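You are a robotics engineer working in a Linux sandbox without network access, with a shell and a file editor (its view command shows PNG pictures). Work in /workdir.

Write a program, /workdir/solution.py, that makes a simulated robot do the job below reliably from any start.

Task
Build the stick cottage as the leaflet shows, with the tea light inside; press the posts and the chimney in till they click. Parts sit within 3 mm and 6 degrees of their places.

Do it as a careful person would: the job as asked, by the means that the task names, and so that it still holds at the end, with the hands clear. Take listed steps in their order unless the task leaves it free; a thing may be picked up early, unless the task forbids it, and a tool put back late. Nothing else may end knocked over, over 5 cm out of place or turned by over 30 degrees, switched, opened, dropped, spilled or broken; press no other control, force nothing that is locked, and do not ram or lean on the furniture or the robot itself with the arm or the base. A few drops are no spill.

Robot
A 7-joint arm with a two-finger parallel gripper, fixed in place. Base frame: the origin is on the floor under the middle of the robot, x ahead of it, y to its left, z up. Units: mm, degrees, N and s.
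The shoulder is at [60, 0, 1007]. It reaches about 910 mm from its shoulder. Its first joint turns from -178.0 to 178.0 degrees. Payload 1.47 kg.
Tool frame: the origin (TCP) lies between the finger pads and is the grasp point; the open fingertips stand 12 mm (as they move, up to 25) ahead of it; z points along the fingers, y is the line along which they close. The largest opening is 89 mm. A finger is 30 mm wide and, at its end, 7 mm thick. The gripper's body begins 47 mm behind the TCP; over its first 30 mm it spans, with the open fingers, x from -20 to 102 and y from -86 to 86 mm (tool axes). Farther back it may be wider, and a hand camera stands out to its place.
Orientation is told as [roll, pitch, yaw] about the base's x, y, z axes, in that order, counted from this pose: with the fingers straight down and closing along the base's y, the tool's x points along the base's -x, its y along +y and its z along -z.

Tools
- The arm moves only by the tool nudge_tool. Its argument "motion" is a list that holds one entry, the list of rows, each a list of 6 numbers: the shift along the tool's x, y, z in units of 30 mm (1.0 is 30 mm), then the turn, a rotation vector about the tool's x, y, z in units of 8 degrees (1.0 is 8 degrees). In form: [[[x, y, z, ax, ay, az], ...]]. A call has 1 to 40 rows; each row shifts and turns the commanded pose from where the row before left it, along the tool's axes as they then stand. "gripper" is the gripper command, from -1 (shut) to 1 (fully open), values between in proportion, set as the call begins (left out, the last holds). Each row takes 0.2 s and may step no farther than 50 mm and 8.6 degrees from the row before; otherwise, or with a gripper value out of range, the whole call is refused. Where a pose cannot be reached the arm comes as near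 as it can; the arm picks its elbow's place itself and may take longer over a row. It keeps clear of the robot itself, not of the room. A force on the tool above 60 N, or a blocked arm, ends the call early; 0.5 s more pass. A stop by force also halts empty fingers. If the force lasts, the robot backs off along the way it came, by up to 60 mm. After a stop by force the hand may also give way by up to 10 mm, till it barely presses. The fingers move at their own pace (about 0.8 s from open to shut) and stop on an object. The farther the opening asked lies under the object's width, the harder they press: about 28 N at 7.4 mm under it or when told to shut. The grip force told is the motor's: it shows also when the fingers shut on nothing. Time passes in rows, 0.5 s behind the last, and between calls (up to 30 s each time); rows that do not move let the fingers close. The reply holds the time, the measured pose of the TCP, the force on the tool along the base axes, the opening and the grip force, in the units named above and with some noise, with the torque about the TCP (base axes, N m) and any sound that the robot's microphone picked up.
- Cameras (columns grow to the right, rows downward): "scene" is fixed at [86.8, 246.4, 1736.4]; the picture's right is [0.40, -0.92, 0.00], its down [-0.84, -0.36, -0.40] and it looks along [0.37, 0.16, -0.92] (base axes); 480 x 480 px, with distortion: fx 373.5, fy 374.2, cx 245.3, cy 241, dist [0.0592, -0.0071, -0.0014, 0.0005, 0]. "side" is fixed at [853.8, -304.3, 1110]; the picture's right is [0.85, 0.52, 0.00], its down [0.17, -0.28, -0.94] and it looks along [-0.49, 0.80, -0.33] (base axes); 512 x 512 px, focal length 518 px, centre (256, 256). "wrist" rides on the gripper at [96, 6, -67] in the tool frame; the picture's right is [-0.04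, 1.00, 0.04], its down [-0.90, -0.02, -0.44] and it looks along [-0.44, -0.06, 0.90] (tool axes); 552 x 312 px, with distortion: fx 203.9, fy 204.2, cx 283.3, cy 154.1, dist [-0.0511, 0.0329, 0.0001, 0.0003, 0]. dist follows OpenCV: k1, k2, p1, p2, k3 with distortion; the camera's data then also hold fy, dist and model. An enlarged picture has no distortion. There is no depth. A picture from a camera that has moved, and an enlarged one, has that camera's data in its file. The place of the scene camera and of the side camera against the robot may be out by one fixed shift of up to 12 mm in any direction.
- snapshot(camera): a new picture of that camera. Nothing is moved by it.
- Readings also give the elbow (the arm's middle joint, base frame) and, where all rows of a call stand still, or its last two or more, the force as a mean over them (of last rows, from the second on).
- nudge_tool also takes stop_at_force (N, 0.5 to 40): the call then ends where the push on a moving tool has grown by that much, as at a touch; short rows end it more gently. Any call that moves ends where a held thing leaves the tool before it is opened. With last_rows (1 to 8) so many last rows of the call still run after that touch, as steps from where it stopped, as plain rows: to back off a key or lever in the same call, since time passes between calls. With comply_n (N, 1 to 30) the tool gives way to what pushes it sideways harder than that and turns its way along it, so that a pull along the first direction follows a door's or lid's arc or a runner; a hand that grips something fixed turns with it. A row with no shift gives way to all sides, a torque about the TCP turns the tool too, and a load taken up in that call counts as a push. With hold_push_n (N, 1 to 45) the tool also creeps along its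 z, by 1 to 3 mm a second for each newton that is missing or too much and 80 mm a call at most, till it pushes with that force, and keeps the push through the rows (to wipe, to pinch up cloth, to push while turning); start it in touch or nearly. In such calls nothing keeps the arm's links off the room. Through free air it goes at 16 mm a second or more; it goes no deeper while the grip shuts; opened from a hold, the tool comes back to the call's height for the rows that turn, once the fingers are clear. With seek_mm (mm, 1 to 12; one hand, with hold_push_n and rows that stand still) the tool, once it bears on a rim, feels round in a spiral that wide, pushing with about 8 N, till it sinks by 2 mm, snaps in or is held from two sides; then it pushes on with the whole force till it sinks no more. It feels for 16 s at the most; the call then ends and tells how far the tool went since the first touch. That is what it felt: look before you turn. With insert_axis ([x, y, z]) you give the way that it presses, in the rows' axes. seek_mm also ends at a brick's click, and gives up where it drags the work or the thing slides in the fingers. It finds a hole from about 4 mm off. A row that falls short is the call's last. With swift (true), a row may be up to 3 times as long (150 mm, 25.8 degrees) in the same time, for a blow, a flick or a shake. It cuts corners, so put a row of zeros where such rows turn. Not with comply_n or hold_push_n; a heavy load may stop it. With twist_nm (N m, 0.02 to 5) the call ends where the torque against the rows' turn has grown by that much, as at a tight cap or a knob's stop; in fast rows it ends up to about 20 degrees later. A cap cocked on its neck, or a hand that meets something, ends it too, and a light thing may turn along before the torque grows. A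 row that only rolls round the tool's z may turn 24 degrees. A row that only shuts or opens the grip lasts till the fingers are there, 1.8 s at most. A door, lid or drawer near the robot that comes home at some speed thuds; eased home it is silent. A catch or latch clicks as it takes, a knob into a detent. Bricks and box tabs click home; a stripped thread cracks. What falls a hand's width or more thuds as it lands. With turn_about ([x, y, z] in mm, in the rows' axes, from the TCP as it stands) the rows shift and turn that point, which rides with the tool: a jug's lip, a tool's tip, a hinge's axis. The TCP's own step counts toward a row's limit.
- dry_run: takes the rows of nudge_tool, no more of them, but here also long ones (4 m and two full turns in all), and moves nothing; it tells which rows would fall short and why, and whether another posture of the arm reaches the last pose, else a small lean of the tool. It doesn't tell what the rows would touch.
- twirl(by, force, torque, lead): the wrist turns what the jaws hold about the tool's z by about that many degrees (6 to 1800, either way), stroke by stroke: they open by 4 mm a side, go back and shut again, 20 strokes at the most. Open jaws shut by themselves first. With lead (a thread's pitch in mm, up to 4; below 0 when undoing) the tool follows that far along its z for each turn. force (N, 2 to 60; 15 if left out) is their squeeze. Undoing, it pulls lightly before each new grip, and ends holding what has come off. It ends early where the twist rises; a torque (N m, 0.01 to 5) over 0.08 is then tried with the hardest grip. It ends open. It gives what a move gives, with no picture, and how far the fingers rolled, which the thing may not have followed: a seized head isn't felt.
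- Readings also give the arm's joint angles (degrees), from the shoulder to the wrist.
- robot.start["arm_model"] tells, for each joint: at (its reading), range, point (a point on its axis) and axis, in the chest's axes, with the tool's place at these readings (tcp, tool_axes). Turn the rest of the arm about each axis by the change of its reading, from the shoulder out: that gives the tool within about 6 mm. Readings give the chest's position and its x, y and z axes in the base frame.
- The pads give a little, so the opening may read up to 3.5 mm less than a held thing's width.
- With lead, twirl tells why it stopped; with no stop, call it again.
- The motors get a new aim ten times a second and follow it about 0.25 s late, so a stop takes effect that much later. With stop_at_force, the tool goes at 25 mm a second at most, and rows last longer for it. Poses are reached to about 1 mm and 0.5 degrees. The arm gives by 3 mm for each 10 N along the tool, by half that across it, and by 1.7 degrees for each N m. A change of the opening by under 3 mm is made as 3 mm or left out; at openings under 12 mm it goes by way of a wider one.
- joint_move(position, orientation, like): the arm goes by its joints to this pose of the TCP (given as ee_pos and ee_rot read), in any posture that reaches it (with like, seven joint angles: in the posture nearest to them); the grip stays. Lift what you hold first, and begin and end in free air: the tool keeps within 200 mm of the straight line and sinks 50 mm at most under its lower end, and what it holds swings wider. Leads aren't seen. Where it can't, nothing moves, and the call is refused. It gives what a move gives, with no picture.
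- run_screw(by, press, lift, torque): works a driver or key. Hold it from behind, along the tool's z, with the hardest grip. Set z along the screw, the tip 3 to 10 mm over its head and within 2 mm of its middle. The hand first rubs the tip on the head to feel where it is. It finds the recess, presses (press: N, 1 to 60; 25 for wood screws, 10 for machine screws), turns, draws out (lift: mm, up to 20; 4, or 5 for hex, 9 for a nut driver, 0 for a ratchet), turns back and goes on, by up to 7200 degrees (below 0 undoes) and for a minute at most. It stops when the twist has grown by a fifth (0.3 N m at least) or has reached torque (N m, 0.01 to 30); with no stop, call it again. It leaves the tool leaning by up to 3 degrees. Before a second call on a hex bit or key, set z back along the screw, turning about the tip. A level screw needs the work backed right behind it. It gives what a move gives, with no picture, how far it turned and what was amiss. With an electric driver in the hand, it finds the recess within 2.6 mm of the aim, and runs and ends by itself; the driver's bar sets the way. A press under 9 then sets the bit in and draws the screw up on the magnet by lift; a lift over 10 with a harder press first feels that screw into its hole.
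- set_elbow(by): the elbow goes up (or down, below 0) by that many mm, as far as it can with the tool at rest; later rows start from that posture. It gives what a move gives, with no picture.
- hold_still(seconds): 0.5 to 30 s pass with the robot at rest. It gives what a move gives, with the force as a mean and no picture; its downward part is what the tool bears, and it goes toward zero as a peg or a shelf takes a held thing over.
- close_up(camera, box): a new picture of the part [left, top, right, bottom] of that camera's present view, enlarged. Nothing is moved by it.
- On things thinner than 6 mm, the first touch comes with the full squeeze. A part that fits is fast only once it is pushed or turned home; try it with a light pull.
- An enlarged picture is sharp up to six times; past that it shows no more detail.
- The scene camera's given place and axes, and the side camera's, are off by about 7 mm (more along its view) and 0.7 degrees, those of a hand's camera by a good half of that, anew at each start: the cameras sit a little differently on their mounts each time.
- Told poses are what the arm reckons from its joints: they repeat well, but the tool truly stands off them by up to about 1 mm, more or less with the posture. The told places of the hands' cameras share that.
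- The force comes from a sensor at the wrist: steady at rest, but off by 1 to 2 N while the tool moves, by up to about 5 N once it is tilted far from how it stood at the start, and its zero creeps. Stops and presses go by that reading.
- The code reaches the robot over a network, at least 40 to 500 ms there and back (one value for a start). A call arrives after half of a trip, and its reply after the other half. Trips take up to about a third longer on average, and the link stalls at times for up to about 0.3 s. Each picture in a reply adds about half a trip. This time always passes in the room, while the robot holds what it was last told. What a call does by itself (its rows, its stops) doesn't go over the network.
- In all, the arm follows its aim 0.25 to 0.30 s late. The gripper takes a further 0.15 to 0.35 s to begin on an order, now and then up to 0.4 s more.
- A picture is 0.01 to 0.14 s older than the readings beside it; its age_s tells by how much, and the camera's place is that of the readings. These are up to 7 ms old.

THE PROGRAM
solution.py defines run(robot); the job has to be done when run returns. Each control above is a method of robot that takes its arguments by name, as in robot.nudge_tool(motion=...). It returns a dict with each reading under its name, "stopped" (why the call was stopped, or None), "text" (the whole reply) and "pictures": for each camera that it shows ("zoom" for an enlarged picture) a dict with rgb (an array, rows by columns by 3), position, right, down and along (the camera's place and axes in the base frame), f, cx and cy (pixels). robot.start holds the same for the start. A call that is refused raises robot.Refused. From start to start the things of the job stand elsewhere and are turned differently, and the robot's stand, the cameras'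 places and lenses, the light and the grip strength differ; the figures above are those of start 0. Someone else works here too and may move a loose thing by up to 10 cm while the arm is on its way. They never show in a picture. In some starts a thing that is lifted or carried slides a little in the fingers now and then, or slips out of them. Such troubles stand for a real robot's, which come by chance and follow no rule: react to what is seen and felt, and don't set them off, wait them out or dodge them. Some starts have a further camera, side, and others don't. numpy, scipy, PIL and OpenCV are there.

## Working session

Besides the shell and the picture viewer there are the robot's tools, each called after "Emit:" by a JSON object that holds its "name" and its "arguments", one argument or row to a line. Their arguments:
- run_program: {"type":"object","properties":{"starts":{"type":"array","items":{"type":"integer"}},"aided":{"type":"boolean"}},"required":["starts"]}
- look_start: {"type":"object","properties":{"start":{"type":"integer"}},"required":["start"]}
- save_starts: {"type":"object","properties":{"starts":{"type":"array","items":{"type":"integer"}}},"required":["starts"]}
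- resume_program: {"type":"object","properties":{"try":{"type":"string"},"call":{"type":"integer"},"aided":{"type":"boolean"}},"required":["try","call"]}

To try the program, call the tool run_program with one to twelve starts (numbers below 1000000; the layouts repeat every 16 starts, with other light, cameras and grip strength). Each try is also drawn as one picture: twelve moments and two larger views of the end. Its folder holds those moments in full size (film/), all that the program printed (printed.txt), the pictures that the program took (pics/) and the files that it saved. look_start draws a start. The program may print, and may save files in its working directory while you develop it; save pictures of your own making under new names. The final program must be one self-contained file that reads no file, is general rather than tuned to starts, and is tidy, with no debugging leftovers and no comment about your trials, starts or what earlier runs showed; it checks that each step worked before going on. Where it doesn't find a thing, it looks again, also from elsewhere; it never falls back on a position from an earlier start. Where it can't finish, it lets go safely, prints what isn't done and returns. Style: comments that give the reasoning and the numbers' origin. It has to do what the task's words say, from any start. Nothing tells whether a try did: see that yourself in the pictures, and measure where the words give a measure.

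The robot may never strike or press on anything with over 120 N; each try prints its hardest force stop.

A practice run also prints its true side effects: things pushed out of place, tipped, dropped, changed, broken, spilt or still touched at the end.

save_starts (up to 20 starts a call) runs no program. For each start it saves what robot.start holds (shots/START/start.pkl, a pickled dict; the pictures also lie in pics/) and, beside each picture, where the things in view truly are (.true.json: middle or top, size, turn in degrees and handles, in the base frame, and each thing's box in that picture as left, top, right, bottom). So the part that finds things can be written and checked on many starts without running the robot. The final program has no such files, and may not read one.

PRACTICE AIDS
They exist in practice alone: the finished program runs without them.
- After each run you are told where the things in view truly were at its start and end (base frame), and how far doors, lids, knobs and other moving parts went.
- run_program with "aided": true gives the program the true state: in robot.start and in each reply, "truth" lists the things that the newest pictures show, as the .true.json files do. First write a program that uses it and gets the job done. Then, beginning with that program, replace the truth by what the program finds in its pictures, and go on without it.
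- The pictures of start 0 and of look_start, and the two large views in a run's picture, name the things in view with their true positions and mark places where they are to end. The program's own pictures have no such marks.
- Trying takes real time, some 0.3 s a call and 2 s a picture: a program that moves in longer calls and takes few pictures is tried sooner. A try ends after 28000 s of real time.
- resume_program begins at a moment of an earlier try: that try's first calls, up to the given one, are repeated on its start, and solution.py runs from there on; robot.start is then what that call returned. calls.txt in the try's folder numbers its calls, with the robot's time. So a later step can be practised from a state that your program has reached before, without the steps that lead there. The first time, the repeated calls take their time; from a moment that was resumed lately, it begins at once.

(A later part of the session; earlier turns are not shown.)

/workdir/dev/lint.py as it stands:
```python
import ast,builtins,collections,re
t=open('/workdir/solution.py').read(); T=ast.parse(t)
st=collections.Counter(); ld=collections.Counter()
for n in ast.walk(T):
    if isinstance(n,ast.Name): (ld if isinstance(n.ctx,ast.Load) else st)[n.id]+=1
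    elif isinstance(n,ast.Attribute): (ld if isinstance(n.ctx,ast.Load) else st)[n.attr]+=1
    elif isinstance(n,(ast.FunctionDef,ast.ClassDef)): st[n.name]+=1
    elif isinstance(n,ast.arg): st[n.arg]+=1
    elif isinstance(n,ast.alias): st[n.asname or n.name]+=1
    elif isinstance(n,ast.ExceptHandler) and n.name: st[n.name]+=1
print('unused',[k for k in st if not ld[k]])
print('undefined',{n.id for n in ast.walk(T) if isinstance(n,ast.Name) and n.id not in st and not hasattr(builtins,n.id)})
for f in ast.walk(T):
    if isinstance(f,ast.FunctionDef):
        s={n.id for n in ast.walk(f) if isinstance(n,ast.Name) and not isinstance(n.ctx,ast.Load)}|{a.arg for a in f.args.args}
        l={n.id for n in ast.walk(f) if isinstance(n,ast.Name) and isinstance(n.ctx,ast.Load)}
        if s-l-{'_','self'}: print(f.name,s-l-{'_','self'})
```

Emit:
{"name": "run_program", "arguments": {
  "starts": [500,501,502,503,504,505,506,507,508,509,510,511]
}}

```text
start 500: the program ran to its end; ended at 864 s after 583 calls; force stops 0; side effects: none; picture: runs/033_start500/film.png
truly, at the start (base frame, mm): plain wall panel middle [344.0, 689.0, 769.0], turned -40.0 degrees; window panel middle [236.0, 780.0, 769.0], turned -40.0 degrees; window panel middle [278.0, 610.0, 769.0], turned -40.0 degrees; door panel middle [191.0, 683.0, 769.0], turned 58.0 degrees; battery tea light middle [514.0, 335.0, 750.0], turned -27.0 degrees; stick roof middle [607.0, 396.0, 765.0], turned -131.0 degrees; picket fence middle [631.0, 205.0, 754.0], turned 140.0 degrees; picket fence middle [690.0, 297.0, 754.0], turned 143.0 degrees; grooved post middle [238.0, 503.0, 783.0], turned -40.0 degrees; grooved post middle [193.0, 540.0, 783.0], turned 141.0 degrees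; grooved post middle [122.0, 579.0, 781.0], turned 132.0 degrees; grooved post middle [104.0, 615.0, 783.0], turned -40.0 degrees; chimney middle [686.0, 191.0, 740.0], turned -101.0 degrees; garden baseboard middle [434.0, 504.0, 740.0], turned -40.0 degrees; cottage kit board middle [422.0, 490.0, 737.0], turned -40.0 degrees
truly, at the end (base frame, mm): plain wall panel middle [484.0, 565.0, 784.0], turned -40.0 degrees; window panel middle [405.0, 559.0, 784.0], turned -130.0 degrees; window panel middle [492.0, 486.0, 784.0], turned -130.0 degrees; door panel middle [412.0, 479.0, 784.0], turned -40.0 degrees; battery tea light middle [448.0, 521.0, 758.0], turned 7.0 degrees; stick roof middle [449.0, 523.0, 860.0], turned -40.0 degrees; picket fence middle [413.0, 405.0, 758.0], turned 140.0 degrees; picket fence middle [338.0, 468.0, 758.0], turned 140.0 degrees; grooved post middle [441.0, 602.0, 786.0], turned -41.0 degrees; grooved post middle [527.0, 529.0, 786.0], turned 140.0 degrees; grooved post middle [369.0, 515.0, 786.0], turned 140.0 degrees; grooved post middle [455.0, 443.0, 786.0], turned -40.0 degrees; chimney middle [449.0, 523.0, 901.0], turned -30.0 degrees; cottage kit board middle [419.0, 487.0, 737.0], turned -39.0 degrees; garden baseboard middle [431.0, 502.0, 740.0], turned -40.0 degrees
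step 4 (plain wall): the plain wall doesn't show as it should from the side; trying again
step 7 (roof): the roof isn't where it was; trying again
The cottage is built.

start 501: the program ran to its end; ended at 629 s after 488 calls; force stops 0; side effects: none; picture: runs/033_start501/film.png
truly, at the start (base frame, mm): plain wall panel middle [537.0, 536.0, 773.0], turned -57.0 degrees; window panel middle [459.0, 657.0, 773.0], turned -57.0 degrees; window panel middle [448.0, 478.0, 773.0], turned -57.0 degrees; door panel middle [370.0, 600.0, 773.0], turned -57.0 degrees; battery tea light middle [586.0, 159.0, 753.0], turned 66.0 degrees; stick roof middle [704.0, 158.0, 769.0], turned -179.0 degrees; picket fence middle [672.0, -7.0, 758.0], turned 123.0 degrees; picket fence middle [764.0, 35.0, 758.0], turned 124.0 degrees; grooved post middle [376.0, 386.0, 787.0], turned -57.0 degrees; grooved post middle [344.0, 436.0, 787.0], turned 123.0 degrees; grooved post middle [311.0, 486.0, 787.0], turned -57.0 degrees; grooved post middle [267.0, 514.0, 785.0], turned 113.0 degrees; chimney middle [846.0, -28.0, 735.0], turned -81.0 degrees
truly, at the end (base frame, mm): plain wall panel middle [641.0, 373.0, 788.0], turned -57.0 degrees; window panel middle [561.0, 390.0, 788.0], turned -147.0 degrees; window panel middle [624.0, 293.0, 788.0], turned -147.0 degrees; door panel middle [544.0, 311.0, 788.0], turned -57.0 degrees; battery tea light middle [591.0, 341.0, 761.0], turned 106.0 degrees; stick roof middle [592.0, 341.0, 866.0], turned 123.0 degrees; picket fence middle [468.0, 322.0, 761.0], turned 123.0 degrees; picket fence middle [522.0, 237.0, 761.0], turned -58.0 degrees; grooved post middle [609.0, 421.0, 790.0], turned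 -57.0 degrees; grooved post middle [672.0, 324.0, 790.0], turned 122.0 degrees; grooved post middle [512.0, 359.0, 790.0], turned -57.0 degrees; grooved post middle [575.0, 262.0, 790.0], turned 32.0 degrees; chimney middle [592.0, 341.0, 908.0], turned -15.0 degrees; garden baseboard middle [569.0, 327.0, 743.0], turned -57.0 degrees; cottage kit board middle [553.0, 316.0, 740.0], turned -57.0 degrees
The cottage is built.

start 502: the program ran to its end; ended at 763 s after 579 calls; force stops 0; side effects: none; picture: runs/033_start502/film.png
truly, at the start (base frame, mm): plain wall panel middle [345.0, 664.0, 767.0], turned -40.0 degrees; window panel middle [236.0, 756.0, 767.0], turned -40.0 degrees; window panel middle [277.0, 584.0, 767.0], turned -40.0 degrees; door panel middle [168.0, 676.0, 767.0], turned -40.0 degrees; battery tea light middle [527.0, 149.0, 743.0], turned -121.0 degrees; stick roof middle [623.0, 349.0, 763.0], turned 64.0 degrees; picket fence middle [607.0, 171.0, 752.0], turned 147.0 degrees; picket fence middle [694.0, 242.0, 752.0], turned 140.0 degrees; grooved post middle [213.0, 457.0, 779.0], turned 123.0 degrees; grooved post middle [190.0, 514.0, 781.0], turned -40.0 degrees; grooved post middle [138.0, 531.0, 779.0], turned 147.0 degrees; grooved post middle [109.0, 570.0, 779.0], turned 144.0 degrees; chimney middle [705.0, 156.0, 737.0], turned 61.0 degrees; cottage kit board middle [423.0, 460.0, 735.0], turned -40.0 degrees; garden baseboard middle [435.0, 474.0, 737.0], turned -40.0 degrees
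truly, at the end (base frame, mm): plain wall panel middle [490.0, 538.0, 782.0], turned -40.0 degrees; window panel middle [410.0, 532.0, 782.0], turned -130.0 degrees; window panel middle [497.0, 458.0, 782.0], turned -130.0 degrees; door panel middle [416.0, 451.0, 782.0], turned -40.0 degrees; battery tea light middle [453.0, 495.0, 756.0], turned -89.0 degrees; stick roof middle [453.0, 496.0, 859.0], turned 140.0 degrees; picket fence middle [341.0, 440.0, 755.0], turned 140.0 degrees; picket fence middle [417.0, 375.0, 755.0], turned -41.0 degrees; grooved post middle [446.0, 576.0, 784.0], turned 49.0 degrees; grooved post middle [534.0, 502.0, 784.0], turned -40.0 degrees; grooved post middle [372.0, 488.0, 784.0], turned 139.0 degrees; grooved post middle [460.0, 414.0, 784.0], turned 140.0 degrees; chimney middle [453.0, 496.0, 901.0], turned 129.0 degrees; garden baseboard middle [436.0, 475.0, 737.0], turned -40.0 degrees; cottage kit board middle [423.0, 460.0, 735.0], turned -40.0 degrees; leaflet middle [601.0, 685.0, 854.0], turned -39.0 degrees
step 2 (post): stopped in row 10: the held thing left the tool; the commanded pose is now the measured one; trying again
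The cottage is built.

start 503: the program ran to its end; ended at 1168 s after 710 calls; force stops 0; side effects: none; picture: runs/033_start503/film.png
truly, at the start (base frame, mm): plain wall panel middle [465.0, 421.0, 779.0], turned -53.0 degrees; window panel middle [379.0, 537.0, 779.0], turned -53.0 degrees; window panel middle [380.0, 358.0, 779.0], turned -53.0 degrees; door panel middle [290.0, 463.0, 779.0], turned 170.0 degrees; battery tea light middle [367.0, 101.0, 755.0], turned 40.0 degrees; stick roof middle [657.0, 75.0, 775.0], turned 18.0 degrees; picket fence middle [619.0, -125.0, 764.0], turned 124.0 degrees; picket fence middle [696.0, -76.0, 764.0], turned 130.0 degrees; grooved post middle [315.0, 261.0, 793.0], turned 127.0 degrees; grooved post middle [289.0, 289.0, 791.0], turned 131.0 degrees; grooved post middle [244.0, 357.0, 793.0], turned -53.0 degrees; grooved post middle [183.0, 411.0, 791.0], turned 145.0 degrees; chimney middle [405.0, 30.0, 741.0], turned -171.0 degrees; garden baseboard middle [511.0, 216.0, 749.0], turned -53.0 degrees; cottage kit board middle [495.0, 204.0, 746.0], turned -53.0 degrees
truly, at the end (base frame, mm): plain wall panel middle [578.0, 268.0, 794.0], turned -53.0 degrees; window panel middle [498.0, 279.0, 794.0], turned -143.0 degrees; window panel middle [567.0, 187.0, 794.0], turned -143.0 degrees; door panel middle [486.0, 199.0, 794.0], turned 127.0 degrees; battery tea light middle [532.0, 232.0, 767.0], turned 100.0 degrees; stick roof middle [532.0, 232.0, 871.0], turned -53.0 degrees; picket fence middle [410.0, 204.0, 767.0], turned 127.0 degrees; picket fence middle [469.0, 124.0, 767.0], turned -53.0 degrees; grooved post middle [544.0, 313.0, 796.0], turned 127.0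 degrees; grooved post middle [613.0, 221.0, 796.0], turned -53.0 degrees; grooved post middle [452.0, 244.0, 796.0], turned -53.0 degrees; grooved post middle [520.0, 152.0, 796.0], turned 37.0 degrees; chimney middle [532.0, 232.0, 913.0], turned -93.0 degrees; garden baseboard middle [511.0, 217.0, 749.0], turned -53.0 degrees; cottage kit board middle [495.0, 204.0, 746.0], turned -53.0 degrees
step 2 (post): stopped in row 10: the held thing left the tool; the commanded pose is now the measured one; trying again
step 8 (chimney): stopped in row 9: the held thing left the tool; the commanded pose is now the measured one; trying again
step 9 (fence): stopped in row 5: the held thing left the tool; the commanded pose is now the measured one; trying again
The cottage is built.

start 504: the program ran to its end; ended at 916 s after 713 calls; force stops 0; side effects: none; picture: runs/033_start504/film.png
truly, at the start (base frame, mm): plain wall panel middle [433.0, 545.0, 781.0], turned -55.0 degrees; window panel middle [352.0, 661.0, 781.0], turned -55.0 degrees; window panel middle [348.0, 485.0, 781.0], turned -55.0 degrees; door panel middle [247.0, 584.0, 781.0], turned -11.0 degrees; battery tea light middle [615.0, -55.0, 761.0], turned -34.0 degrees; stick roof middle [618.0, 184.0, 778.0], turned -48.0 degrees; picket fence middle [586.0, -3.0, 766.0], turned 125.0 degrees; picket fence middle [655.0, 36.0, 766.0], turned 119.0 degrees; grooved post middle [281.0, 391.0, 795.0], turned -55.0 degrees; grooved post middle [247.0, 439.0, 795.0], turned -55.0 degrees; grooved post middle [213.0, 487.0, 795.0], turned 125.0 degrees; grooved post middle [180.0, 535.0, 795.0], turned 125.0 degrees; chimney middle [675.0, 99.0, 752.0], turned -140.0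 degrees; cottage kit board middle [457.0, 330.0, 749.0], turned -55.0 degrees; garden baseboard middle [472.0, 340.0, 751.0], turned -55.0 degrees
truly, at the end (base frame, mm): plain wall panel middle [540.0, 388.0, 796.0], turned -55.0 degrees; window panel middle [461.0, 401.0, 796.0], turned 35.0 degrees; window panel middle [527.0, 308.0, 796.0], turned -145.0 degrees; door panel middle [448.0, 322.0, 796.0], turned -55.0 degrees; battery tea light middle [493.0, 355.0, 770.0], turned 46.0 degrees; stick roof middle [494.0, 355.0, 872.0], turned -55.0 degrees; picket fence middle [373.0, 330.0, 770.0], turned -55.0 degrees; picket fence middle [429.0, 250.0, 770.0], turned -55.0 degrees; grooved post middle [508.0, 434.0, 798.0], turned -55.0 degrees; grooved post middle [573.0, 341.0, 798.0], turned -55.0 degrees; grooved post middle [415.0, 369.0, 798.0], turned 125.0 degrees; grooved post middle [480.0, 276.0, 798.0], turned 125.0 degrees; chimney middle [494.0, 355.0, 914.0], turned -107.0 degrees; garden baseboard middle [472.0, 340.0, 751.0], turned -55.0 degrees; cottage kit board middle [457.0, 330.0, 749.0], turned -55.0 degrees; leaflet middle [721.0, 467.0, 859.0], turned -55.0 degrees
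step 8 (chimney): stopped in row 28: the held thing left the tool; the commanded pose is now the measured one; trying again
step 9 (fence): stopped in row 20: the held thing left the tool; the commanded pose is now the measured one; trying again
The cottage is built.

start 505: the simulator could not run this start; take another

start 506: the program ran to its end; ended at 757 s after 506 calls; force stops 0; side effects: none; picture: runs/033_start506/film.png
truly, at the start (base frame, mm): plain wall panel middle [372.0, 506.0, 784.0], turned -46.0 degrees; window panel middle [269.0, 613.0, 784.0], turned -46.0 degrees; window panel middle [293.0, 431.0, 784.0], turned -46.0 degrees; door panel middle [187.0, 553.0, 784.0], turned -177.0 degrees; battery tea light middle [708.0, -22.0, 764.0], turned 162.0 degrees; stick roof middle [613.0, 166.0, 780.0], turned -83.0 degrees; picket fence middle [600.0, -55.0, 769.0], turned 152.0 degrees; picket fence middle [686.0, 32.0, 769.0], turned 134.0 degrees; grooved post middle [213.0, 316.0, 797.0], turned -152.0 degrees; grooved post middle [204.0, 347.0, 797.0], turned 126.0 degrees; grooved post middle [153.0, 412.0, 799.0], turned -46.0 degrees; grooved post middle [111.0, 457.0, 799.0], turned -46.0 degrees; chimney middle [363.0, 74.0, 745.0], turned -118.0 degrees; garden baseboard middle [444.0, 301.0, 753.0], turned -46.0 degrees; cottage kit board middle [429.0, 287.0, 751.0], turned -46.0 degrees
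truly, at the end (base frame, mm): plain wall panel middle [507.0, 362.0, 800.0], turned -47.0 degrees; window panel middle [424.0, 364.0, 800.0], turned -137.0 degrees; window panel middle [505.0, 277.0, 800.0], turned -136.0 degrees; door panel middle [421.0, 279.0, 800.0], turned 134.0 degrees; battery tea light middle [464.0, 321.0, 773.0], turned -129.0 degrees; stick roof middle [464.0, 319.0, 880.0], turned -47.0 degrees; picket fence middle [342.0, 276.0, 772.0], turned 133.0 degrees; picket fence middle [414.0, 201.0, 772.0], turned -46.0 degrees; grooved post middle [467.0, 404.0, 802.0], turned -137.0 degrees; grooved post middle [548.0, 318.0, 802.0], turned 134.0 degrees; grooved post middle [380.0, 323.0, 802.0], turned -47.0 degrees; grooved post middle [462.0, 236.0, 802.0], turned -136.0 degrees; chimney middle [464.0, 319.0, 923.0], turned -54.0 degrees; garden baseboard middle [444.0, 301.0, 753.0], turned -47.0 degrees; cottage kit board middle [429.0, 287.0, 751.0], turned -46.0 degrees; leaflet middle [695.0, 479.0, 878.0], turned -49.0 degrees
The cottage is built.

start 507: the program ran to its end; ended at 698 s after 485 calls; force stops 0; side effects: none; picture: runs/033_start507/film.png
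truly, at the start (base frame, mm): plain wall panel middle [439.0, 629.0, 776.0], turned -48.0 degrees; window panel middle [344.0, 734.0, 776.0], turned -48.0 degrees; window panel middle [362.0, 559.0, 776.0], turned -48.0 degrees; door panel middle [280.0, 657.0, 776.0], turned -24.0 degrees; battery tea light middle [453.0, 211.0, 753.0], turned 159.0 degrees; stick roof middle [685.0, 301.0, 773.0], turned 115.0 degrees; picket fence middle [657.0, 129.0, 761.0], turned 149.0 degrees; picket fence middle [739.0, 170.0, 761.0], turned 133.0 degrees; grooved post middle [306.0, 459.0, 790.0], turned -48.0 degrees; grooved post middle [267.0, 502.0, 790.0], turned -48.0 degrees; grooved post middle [228.0, 546.0, 790.0], turned -48.0 degrees; grooved post middle [189.0, 589.0, 790.0], turned -48.0 degrees; chimney middle [536.0, 187.0, 747.0], turned 31.0 degrees; cottage kit board middle [488.0, 419.0, 744.0], turned -48.0 degrees; garden baseboard middle [502.0, 431.0, 747.0], turned -48.0 degrees
truly, at the end (base frame, mm): plain wall panel middle [562.0, 487.0, 792.0], turned -48.0 degrees; window panel middle [483.0, 491.0, 792.0], turned -138.0 degrees; window panel middle [559.0, 407.0, 792.0], turned -138.0 degrees; door panel middle [479.0, 411.0, 792.0], turned -48.0 degrees; battery tea light middle [522.0, 449.0, 765.0], turned -111.0 degrees; stick roof middle [521.0, 448.0, 867.0], turned 132.0 degrees; picket fence middle [404.0, 410.0, 765.0], turned 132.0 degrees; picket fence middle [470.0, 337.0, 765.0], turned -49.0 degrees; grooved post middle [525.0, 529.0, 793.0], turned -48.0 degrees; grooved post middle [601.0, 445.0, 793.0], turned -48.0 degrees; grooved post middle [441.0, 453.0, 793.0], turned -47.0 degrees; grooved post middle [517.0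, 369.0, 793.0], turned -48.0 degrees; chimney middle [521.0, 448.0, 908.0], turned 126.0 degrees; garden baseboard middle [501.0, 431.0, 747.0], turned -48.0 degrees; cottage kit board middle [488.0, 419.0, 744.0], turned -48.0 degrees
The cottage is built.

start 508: the program ran to its end; ended at 703 s after 497 calls; force stops 0; side effects: none; picture: runs/033_start508/film.png
truly, at the start (base frame, mm): plain wall panel middle [203.0, 613.0, 780.0], turned -41.0 degrees; window panel middle [96.0, 706.0, 780.0], turned -41.0 degrees; window panel middle [136.0, 535.0, 780.0], turned -41.0 degrees; door panel middle [28.0, 627.0, 780.0], turned -41.0 degrees; battery tea light middle [416.0, 156.0, 761.0], turned -58.0 degrees; stick roof middle [501.0, 322.0, 777.0], turned 132.0 degrees; picket fence middle [484.0, 123.0, 765.0], turned 139.0 degrees; picket fence middle [546.0, 177.0, 765.0], turned 134.0 degrees; grooved post middle [110.0, 410.0, 792.0], turned -38.0 degrees; grooved post middle [23.0, 458.0, 792.0], turned -41.0 degrees; grooved post middle [5.0, 504.0, 794.0], turned 139.0 degrees; grooved post middle [-39.0, 542.0, 794.0], turned 139.0 degrees; chimney middle [222.0, 290.0, 751.0], turned 177.0 degrees; cottage kit board middle [279.0, 412.0, 748.0], turned -41.0 degrees; garden baseboard middle [291.0, 426.0, 751.0], turned -41.0 degrees
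truly, at the end (base frame, mm): plain wall panel middle [346.0, 489.0, 795.0], turned -40.0 degrees; window panel middle [266.0, 483.0, 795.0], turned -131.0 degrees; window panel middle [352.0, 410.0, 795.0], turned -131.0 degrees; door panel middle [272.0, 403.0, 795.0], turned -41.0 degrees; battery tea light middle [309.0, 447.0, 769.0], turned -12.0 degrees; stick roof middle [309.0, 447.0, 871.0], turned 139.0 degrees; picket fence middle [198.0, 392.0, 769.0], turned 139.0 degrees; picket fence middle [272.0, 329.0, 769.0], turned 139.0 degrees; grooved post middle [303.0, 526.0, 797.0], turned -41.0 degrees; grooved post middle [389.0, 452.0, 797.0], turned -41.0 degrees; grooved post middle [229.0, 440.0, 797.0], turned 139.0 degrees; grooved post middle [315.0, 367.0, 797.0], turned 140.0 degrees; chimney middle [309.0, 447.0, 912.0], turned 150.0 degrees; cottage kit board middle [279.0, 412.0, 748.0], turned -41.0 degrees; garden baseboard middle [292.0, 426.0, 751.0], turned -41.0 degrees
The cottage is built.

start 509: the program ran to its end; ended at 709 s after 520 calls; force stops 0; side effects: none; picture: runs/033_start509/film.png
truly, at the start (base frame, mm): plain wall panel middle [450.0, 407.0, 776.0], turned -57.0 degrees; window panel middle [369.0, 531.0, 776.0], turned -57.0 degrees; window panel middle [359.0, 347.0, 776.0], turned -57.0 degrees; door panel middle [277.0, 488.0, 776.0], turned 8.0 degrees; battery tea light middle [465.0, -75.0, 755.0], turned -97.0 degrees; stick roof middle [631.0, 47.0, 772.0], turned -52.0 degrees; picket fence middle [591.0, -169.0, 760.0], turned 123.0 degrees; picket fence middle [653.0, -110.0, 760.0], turned 116.0 degrees; grooved post middle [288.0, 229.0, 788.0], turned -68.0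 degrees; grooved post middle [270.0, 286.0, 788.0], turned 107.0 degrees; grooved post middle [218.0, 354.0, 790.0], turned -57.0 degrees; grooved post middle [185.0, 406.0, 790.0], turned 123.0 degrees; chimney middle [484.0, -120.0, 745.0], turned -127.0 degrees; garden baseboard middle [484.0, 193.0, 744.0], turned -57.0 degrees; cottage kit board middle [468.0, 182.0, 742.0], turned -57.0 degrees; leaflet middle [725.0, 374.0, 866.0], turned -49.0 degrees
truly, at the end (base frame, mm): plain wall panel middle [558.0, 241.0, 791.0], turned -57.0 degrees; window panel middle [475.0, 258.0, 791.0], turned -146.0 degrees; window panel middle [540.0, 159.0, 791.0], turned -147.0 degrees; door panel middle [458.0, 176.0, 791.0], turned -57.0 degrees; battery tea light middle [508.0, 209.0, 764.0], turned -91.0 degrees; stick roof middle [508.0, 207.0, 871.0], turned -56.0 degrees; picket fence middle [437.0, 100.0, 764.0], turned 123.0 degrees; picket fence middle [380.0, 185.0, 764.0], turned 124.0 degrees; grooved post middle [524.0, 290.0, 793.0], turned -57.0 degrees; grooved post middle [590.0, 191.0, 793.0], turned 33.0 degrees; grooved post middle [425.0, 225.0, 793.0], turned -57.0 degrees; grooved post middle [491.0, 126.0, 793.0], turned 33.0 degrees; chimney middle [508.0, 207.0, 914.0], turned 114.0 degrees; garden baseboard middle [484.0, 193.0, 744.0], turned -57.0 degrees; cottage kit board middle [468.0, 182.0, 742.0], turned -57.0 degrees
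The cottage is built.

start 510: the program ran to its end; ended at 1011 s after 704 calls; force stops 0; side effects: none; picture: runs/033_start510/film.png
truly, at the start (base frame, mm): plain wall panel middle [247.0, 574.0, 784.0], turned -42.0 degrees; window panel middle [140.0, 671.0, 784.0], turned -42.0 degrees; window panel middle [176.0, 495.0, 784.0], turned -42.0 degrees; door panel middle [51.0, 574.0, 784.0], turned 180.0 degrees; battery tea light middle [469.0, 172.0, 764.0], turned -138.0 degrees; stick roof middle [526.0, 278.0, 780.0], turned -113.0 degrees; picket fence middle [522.0, 66.0, 769.0], turned 138.0 degrees; picket fence middle [587.0, 137.0, 769.0], turned 138.0 degrees; grooved post middle [130.0, 387.0, 798.0], turned -42.0 degrees; grooved post middle [86.0, 427.0, 798.0], turned -42.0 degrees; grooved post middle [42.0, 467.0, 798.0], turned -42.0 degrees; grooved post middle [-3.0, 507.0, 798.0], turned -42.0 degrees; chimney middle [521.0, 16.0, 754.0], turned -84.0 degrees; cottage kit board middle [319.0, 366.0, 751.0], turned -42.0 degrees; garden baseboard middle [332.0, 380.0, 754.0], turned -42.0 degrees
truly, at the end (base frame, mm): plain wall panel middle [390.0, 444.0, 800.0], turned -42.0 degrees; window panel middle [307.0, 439.0, 800.0], turned -132.0 degrees; window panel middle [393.0, 361.0, 800.0], turned -132.0 degrees; door panel middle [312.0, 358.0, 800.0], turned 138.0 degrees; battery tea light middle [351.0, 401.0, 773.0], turned -79.0 degrees; stick roof middle [351.0, 402.0, 877.0], turned -42.0 degrees; picket fence middle [236.0, 348.0, 773.0], turned 138.0 degrees; picket fence middle [310.0, 281.0, 773.0], turned 138.0 degrees; grooved post middle [347.0, 482.0, 801.0], turned -42.0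 degrees; grooved post middle [432.0, 404.0, 801.0], turned -42.0 degrees; grooved post middle [269.0, 396.0, 801.0], turned -42.0 degrees; grooved post middle [355.0, 319.0, 801.0], turned -132.0 degrees; chimney middle [351.0, 402.0, 919.0], turned -50.0 degrees; cottage kit board middle [319.0, 366.0, 751.0], turned -42.0 degrees; garden baseboard middle [333.0, 380.0, 754.0], turned -42.0 degrees
step 9 (fence): the fence doesn't go in; trying again
step 9 (fence): the fence isn't where it was; trying again
The cottage is built.

start 511: the program ran to its end; ended at 681 s after 524 calls; force stops 0; side effects: none; picture: runs/033_start511/film.png
truly, at the start (base frame, mm): plain wall panel middle [553.0, 513.0, 780.0], turned -52.0 degrees; window panel middle [466.0, 624.0, 780.0], turned -52.0 degrees; window panel middle [482.0, 437.0, 780.0], turned 106.0 degrees; door panel middle [369.0, 570.0, 780.0], turned 47.0 degrees; battery tea light middle [574.0, 114.0, 760.0], turned -84.0 degrees; stick roof middle [724.0, 126.0, 776.0], turned 31.0 degrees; picket fence middle [706.0, -14.0, 765.0], turned 112.0 degrees; picket fence middle [789.0, 18.0, 765.0], turned 131.0 degrees; grooved post middle [415.0, 328.0, 792.0], turned 121.0 degrees; grooved post middle [374.0, 400.0, 793.0], turned -52.0 degrees; grooved post middle [338.0, 445.0, 793.0], turned -52.0 degrees; grooved post middle [286.0, 513.0, 792.0], turned 56.0 degrees; chimney middle [835.0, -95.0, 743.0], turned -5.0 degrees
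truly, at the end (base frame, mm): plain wall panel middle [666.0, 364.0, 795.0], turned -52.0 degrees; window panel middle [588.0, 374.0, 795.0], turned -142.0 degrees; window panel middle [657.0, 285.0, 795.0], turned 38.0 degrees; door panel middle [578.0, 295.0, 795.0], turned -52.0 degrees; battery tea light middle [623.0, 330.0, 769.0], turned -41.0 degrees; stick roof middle [622.0, 329.0, 870.0], turned 128.0 degrees; picket fence middle [504.0, 299.0, 769.0], turned 128.0 degrees; picket fence middle [564.0, 223.0, 769.0], turned -52.0 degrees; grooved post middle [632.0, 408.0, 796.0], turned 128.0 degrees; grooved post middle [701.0, 319.0, 796.0], turned -52.0 degrees; grooved post middle [544.0, 339.0, 796.0], turned -52.0 degrees; grooved post middle [613.0, 251.0, 796.0], turned 38.0 degrees; chimney middle [622.0, 329.0, 911.0], turned 45.0 degrees; garden baseboard middle [602.0, 313.0, 750.0], turned -52.0 degrees; cottage kit board middle [587.0, 302.0, 748.0], turned -52.0 degrees
The cottage is built.
```

```bash
cd /workdir && cmp solution.py solution_033.py && echo same && wc -l solution.py && python3 dev/lint.py; grep -nE "open\(|imwrite|pickle|truth|\.save\(|np\.load" solution.py | head; ls runs | grep ^033; for s in 500 502 503 504 510; do echo "== $s"; cat runs/033_start$s/printed.txt | head -40; done
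```

```text
same
2282 solution.py
unused ['run', '__init__', '__str__', '_']
undefined set()
033_start500
033_start501
033_start502
033_start503
033_start504
033_start506
033_start507
033_start508
033_start509
033_start510
033_start511
== 500
step 4 (plain wall): the plain wall doesn't show as it should from the side; trying again
step 7 (roof): the roof isn't where it was; trying again
The cottage is built.
== 502
step 2 (post): stopped in row 10: the held thing left the tool; the commanded pose is now the measured one; trying again
The cottage is built.
== 503
step 2 (post): stopped in row 10: the held thing left the tool; the commanded pose is now the measured one; trying again
step 8 (chimney): stopped in row 9: the held thing left the tool; the commanded pose is now the measured one; trying again
step 9 (fence): stopped in row 5: the held thing left the tool; the commanded pose is now the measured one; trying again
The cottage is built.
== 504
step 8 (chimney): stopped in row 28: the held thing left the tool; the commanded pose is now the measured one; trying again
step 9 (fence): stopped in row 20: the held thing left the tool; the commanded pose is now the measured one; trying again
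The cottage is built.
== 510
step 9 (fence): the fence doesn't go in; trying again
step 9 (fence): the fence isn't where it was; trying again
The cottage is built.
```

View /workdir/runs/033_start510/film.png

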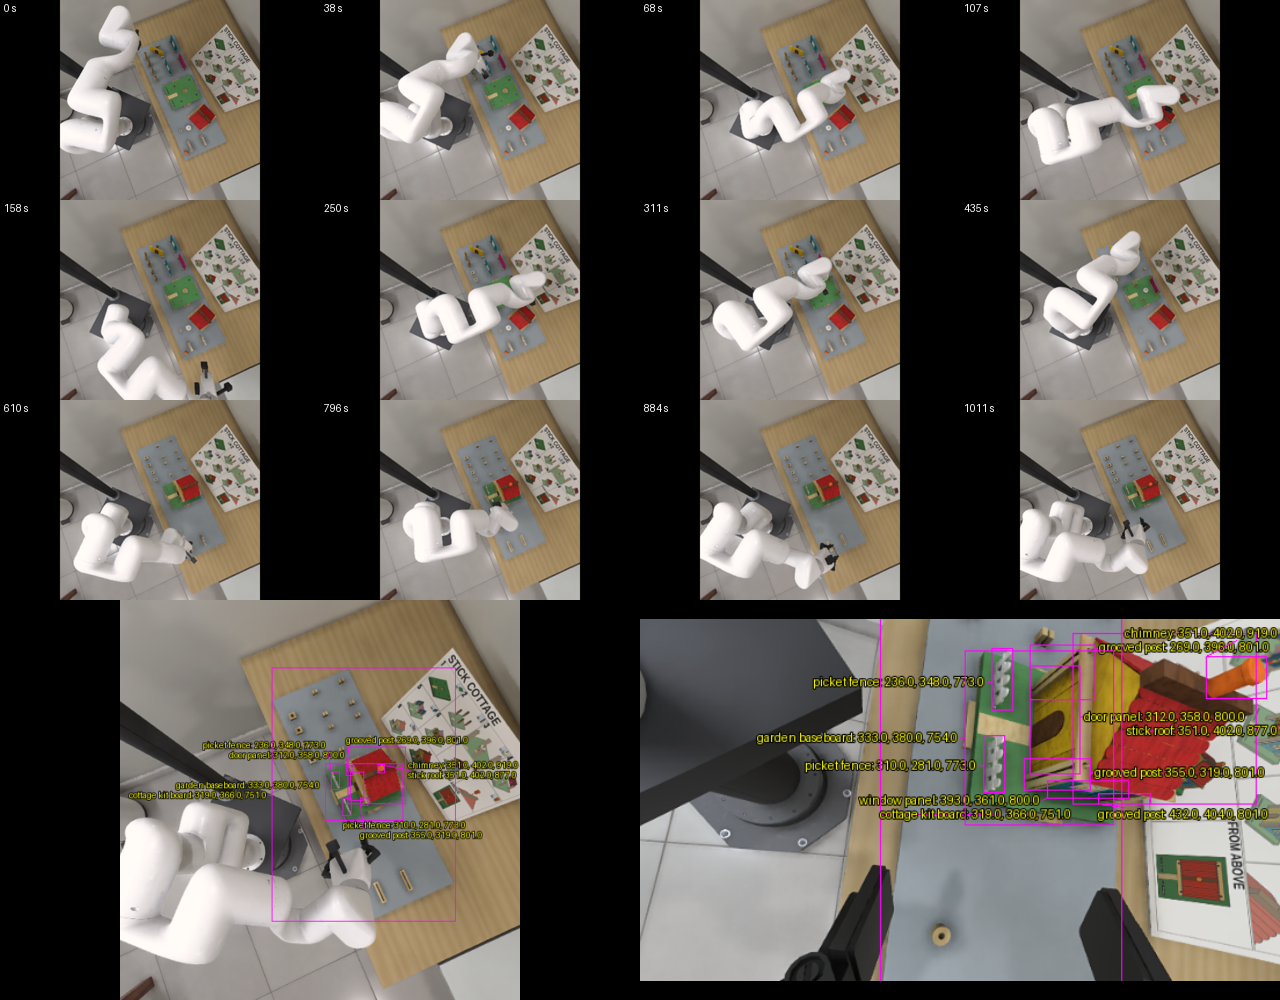

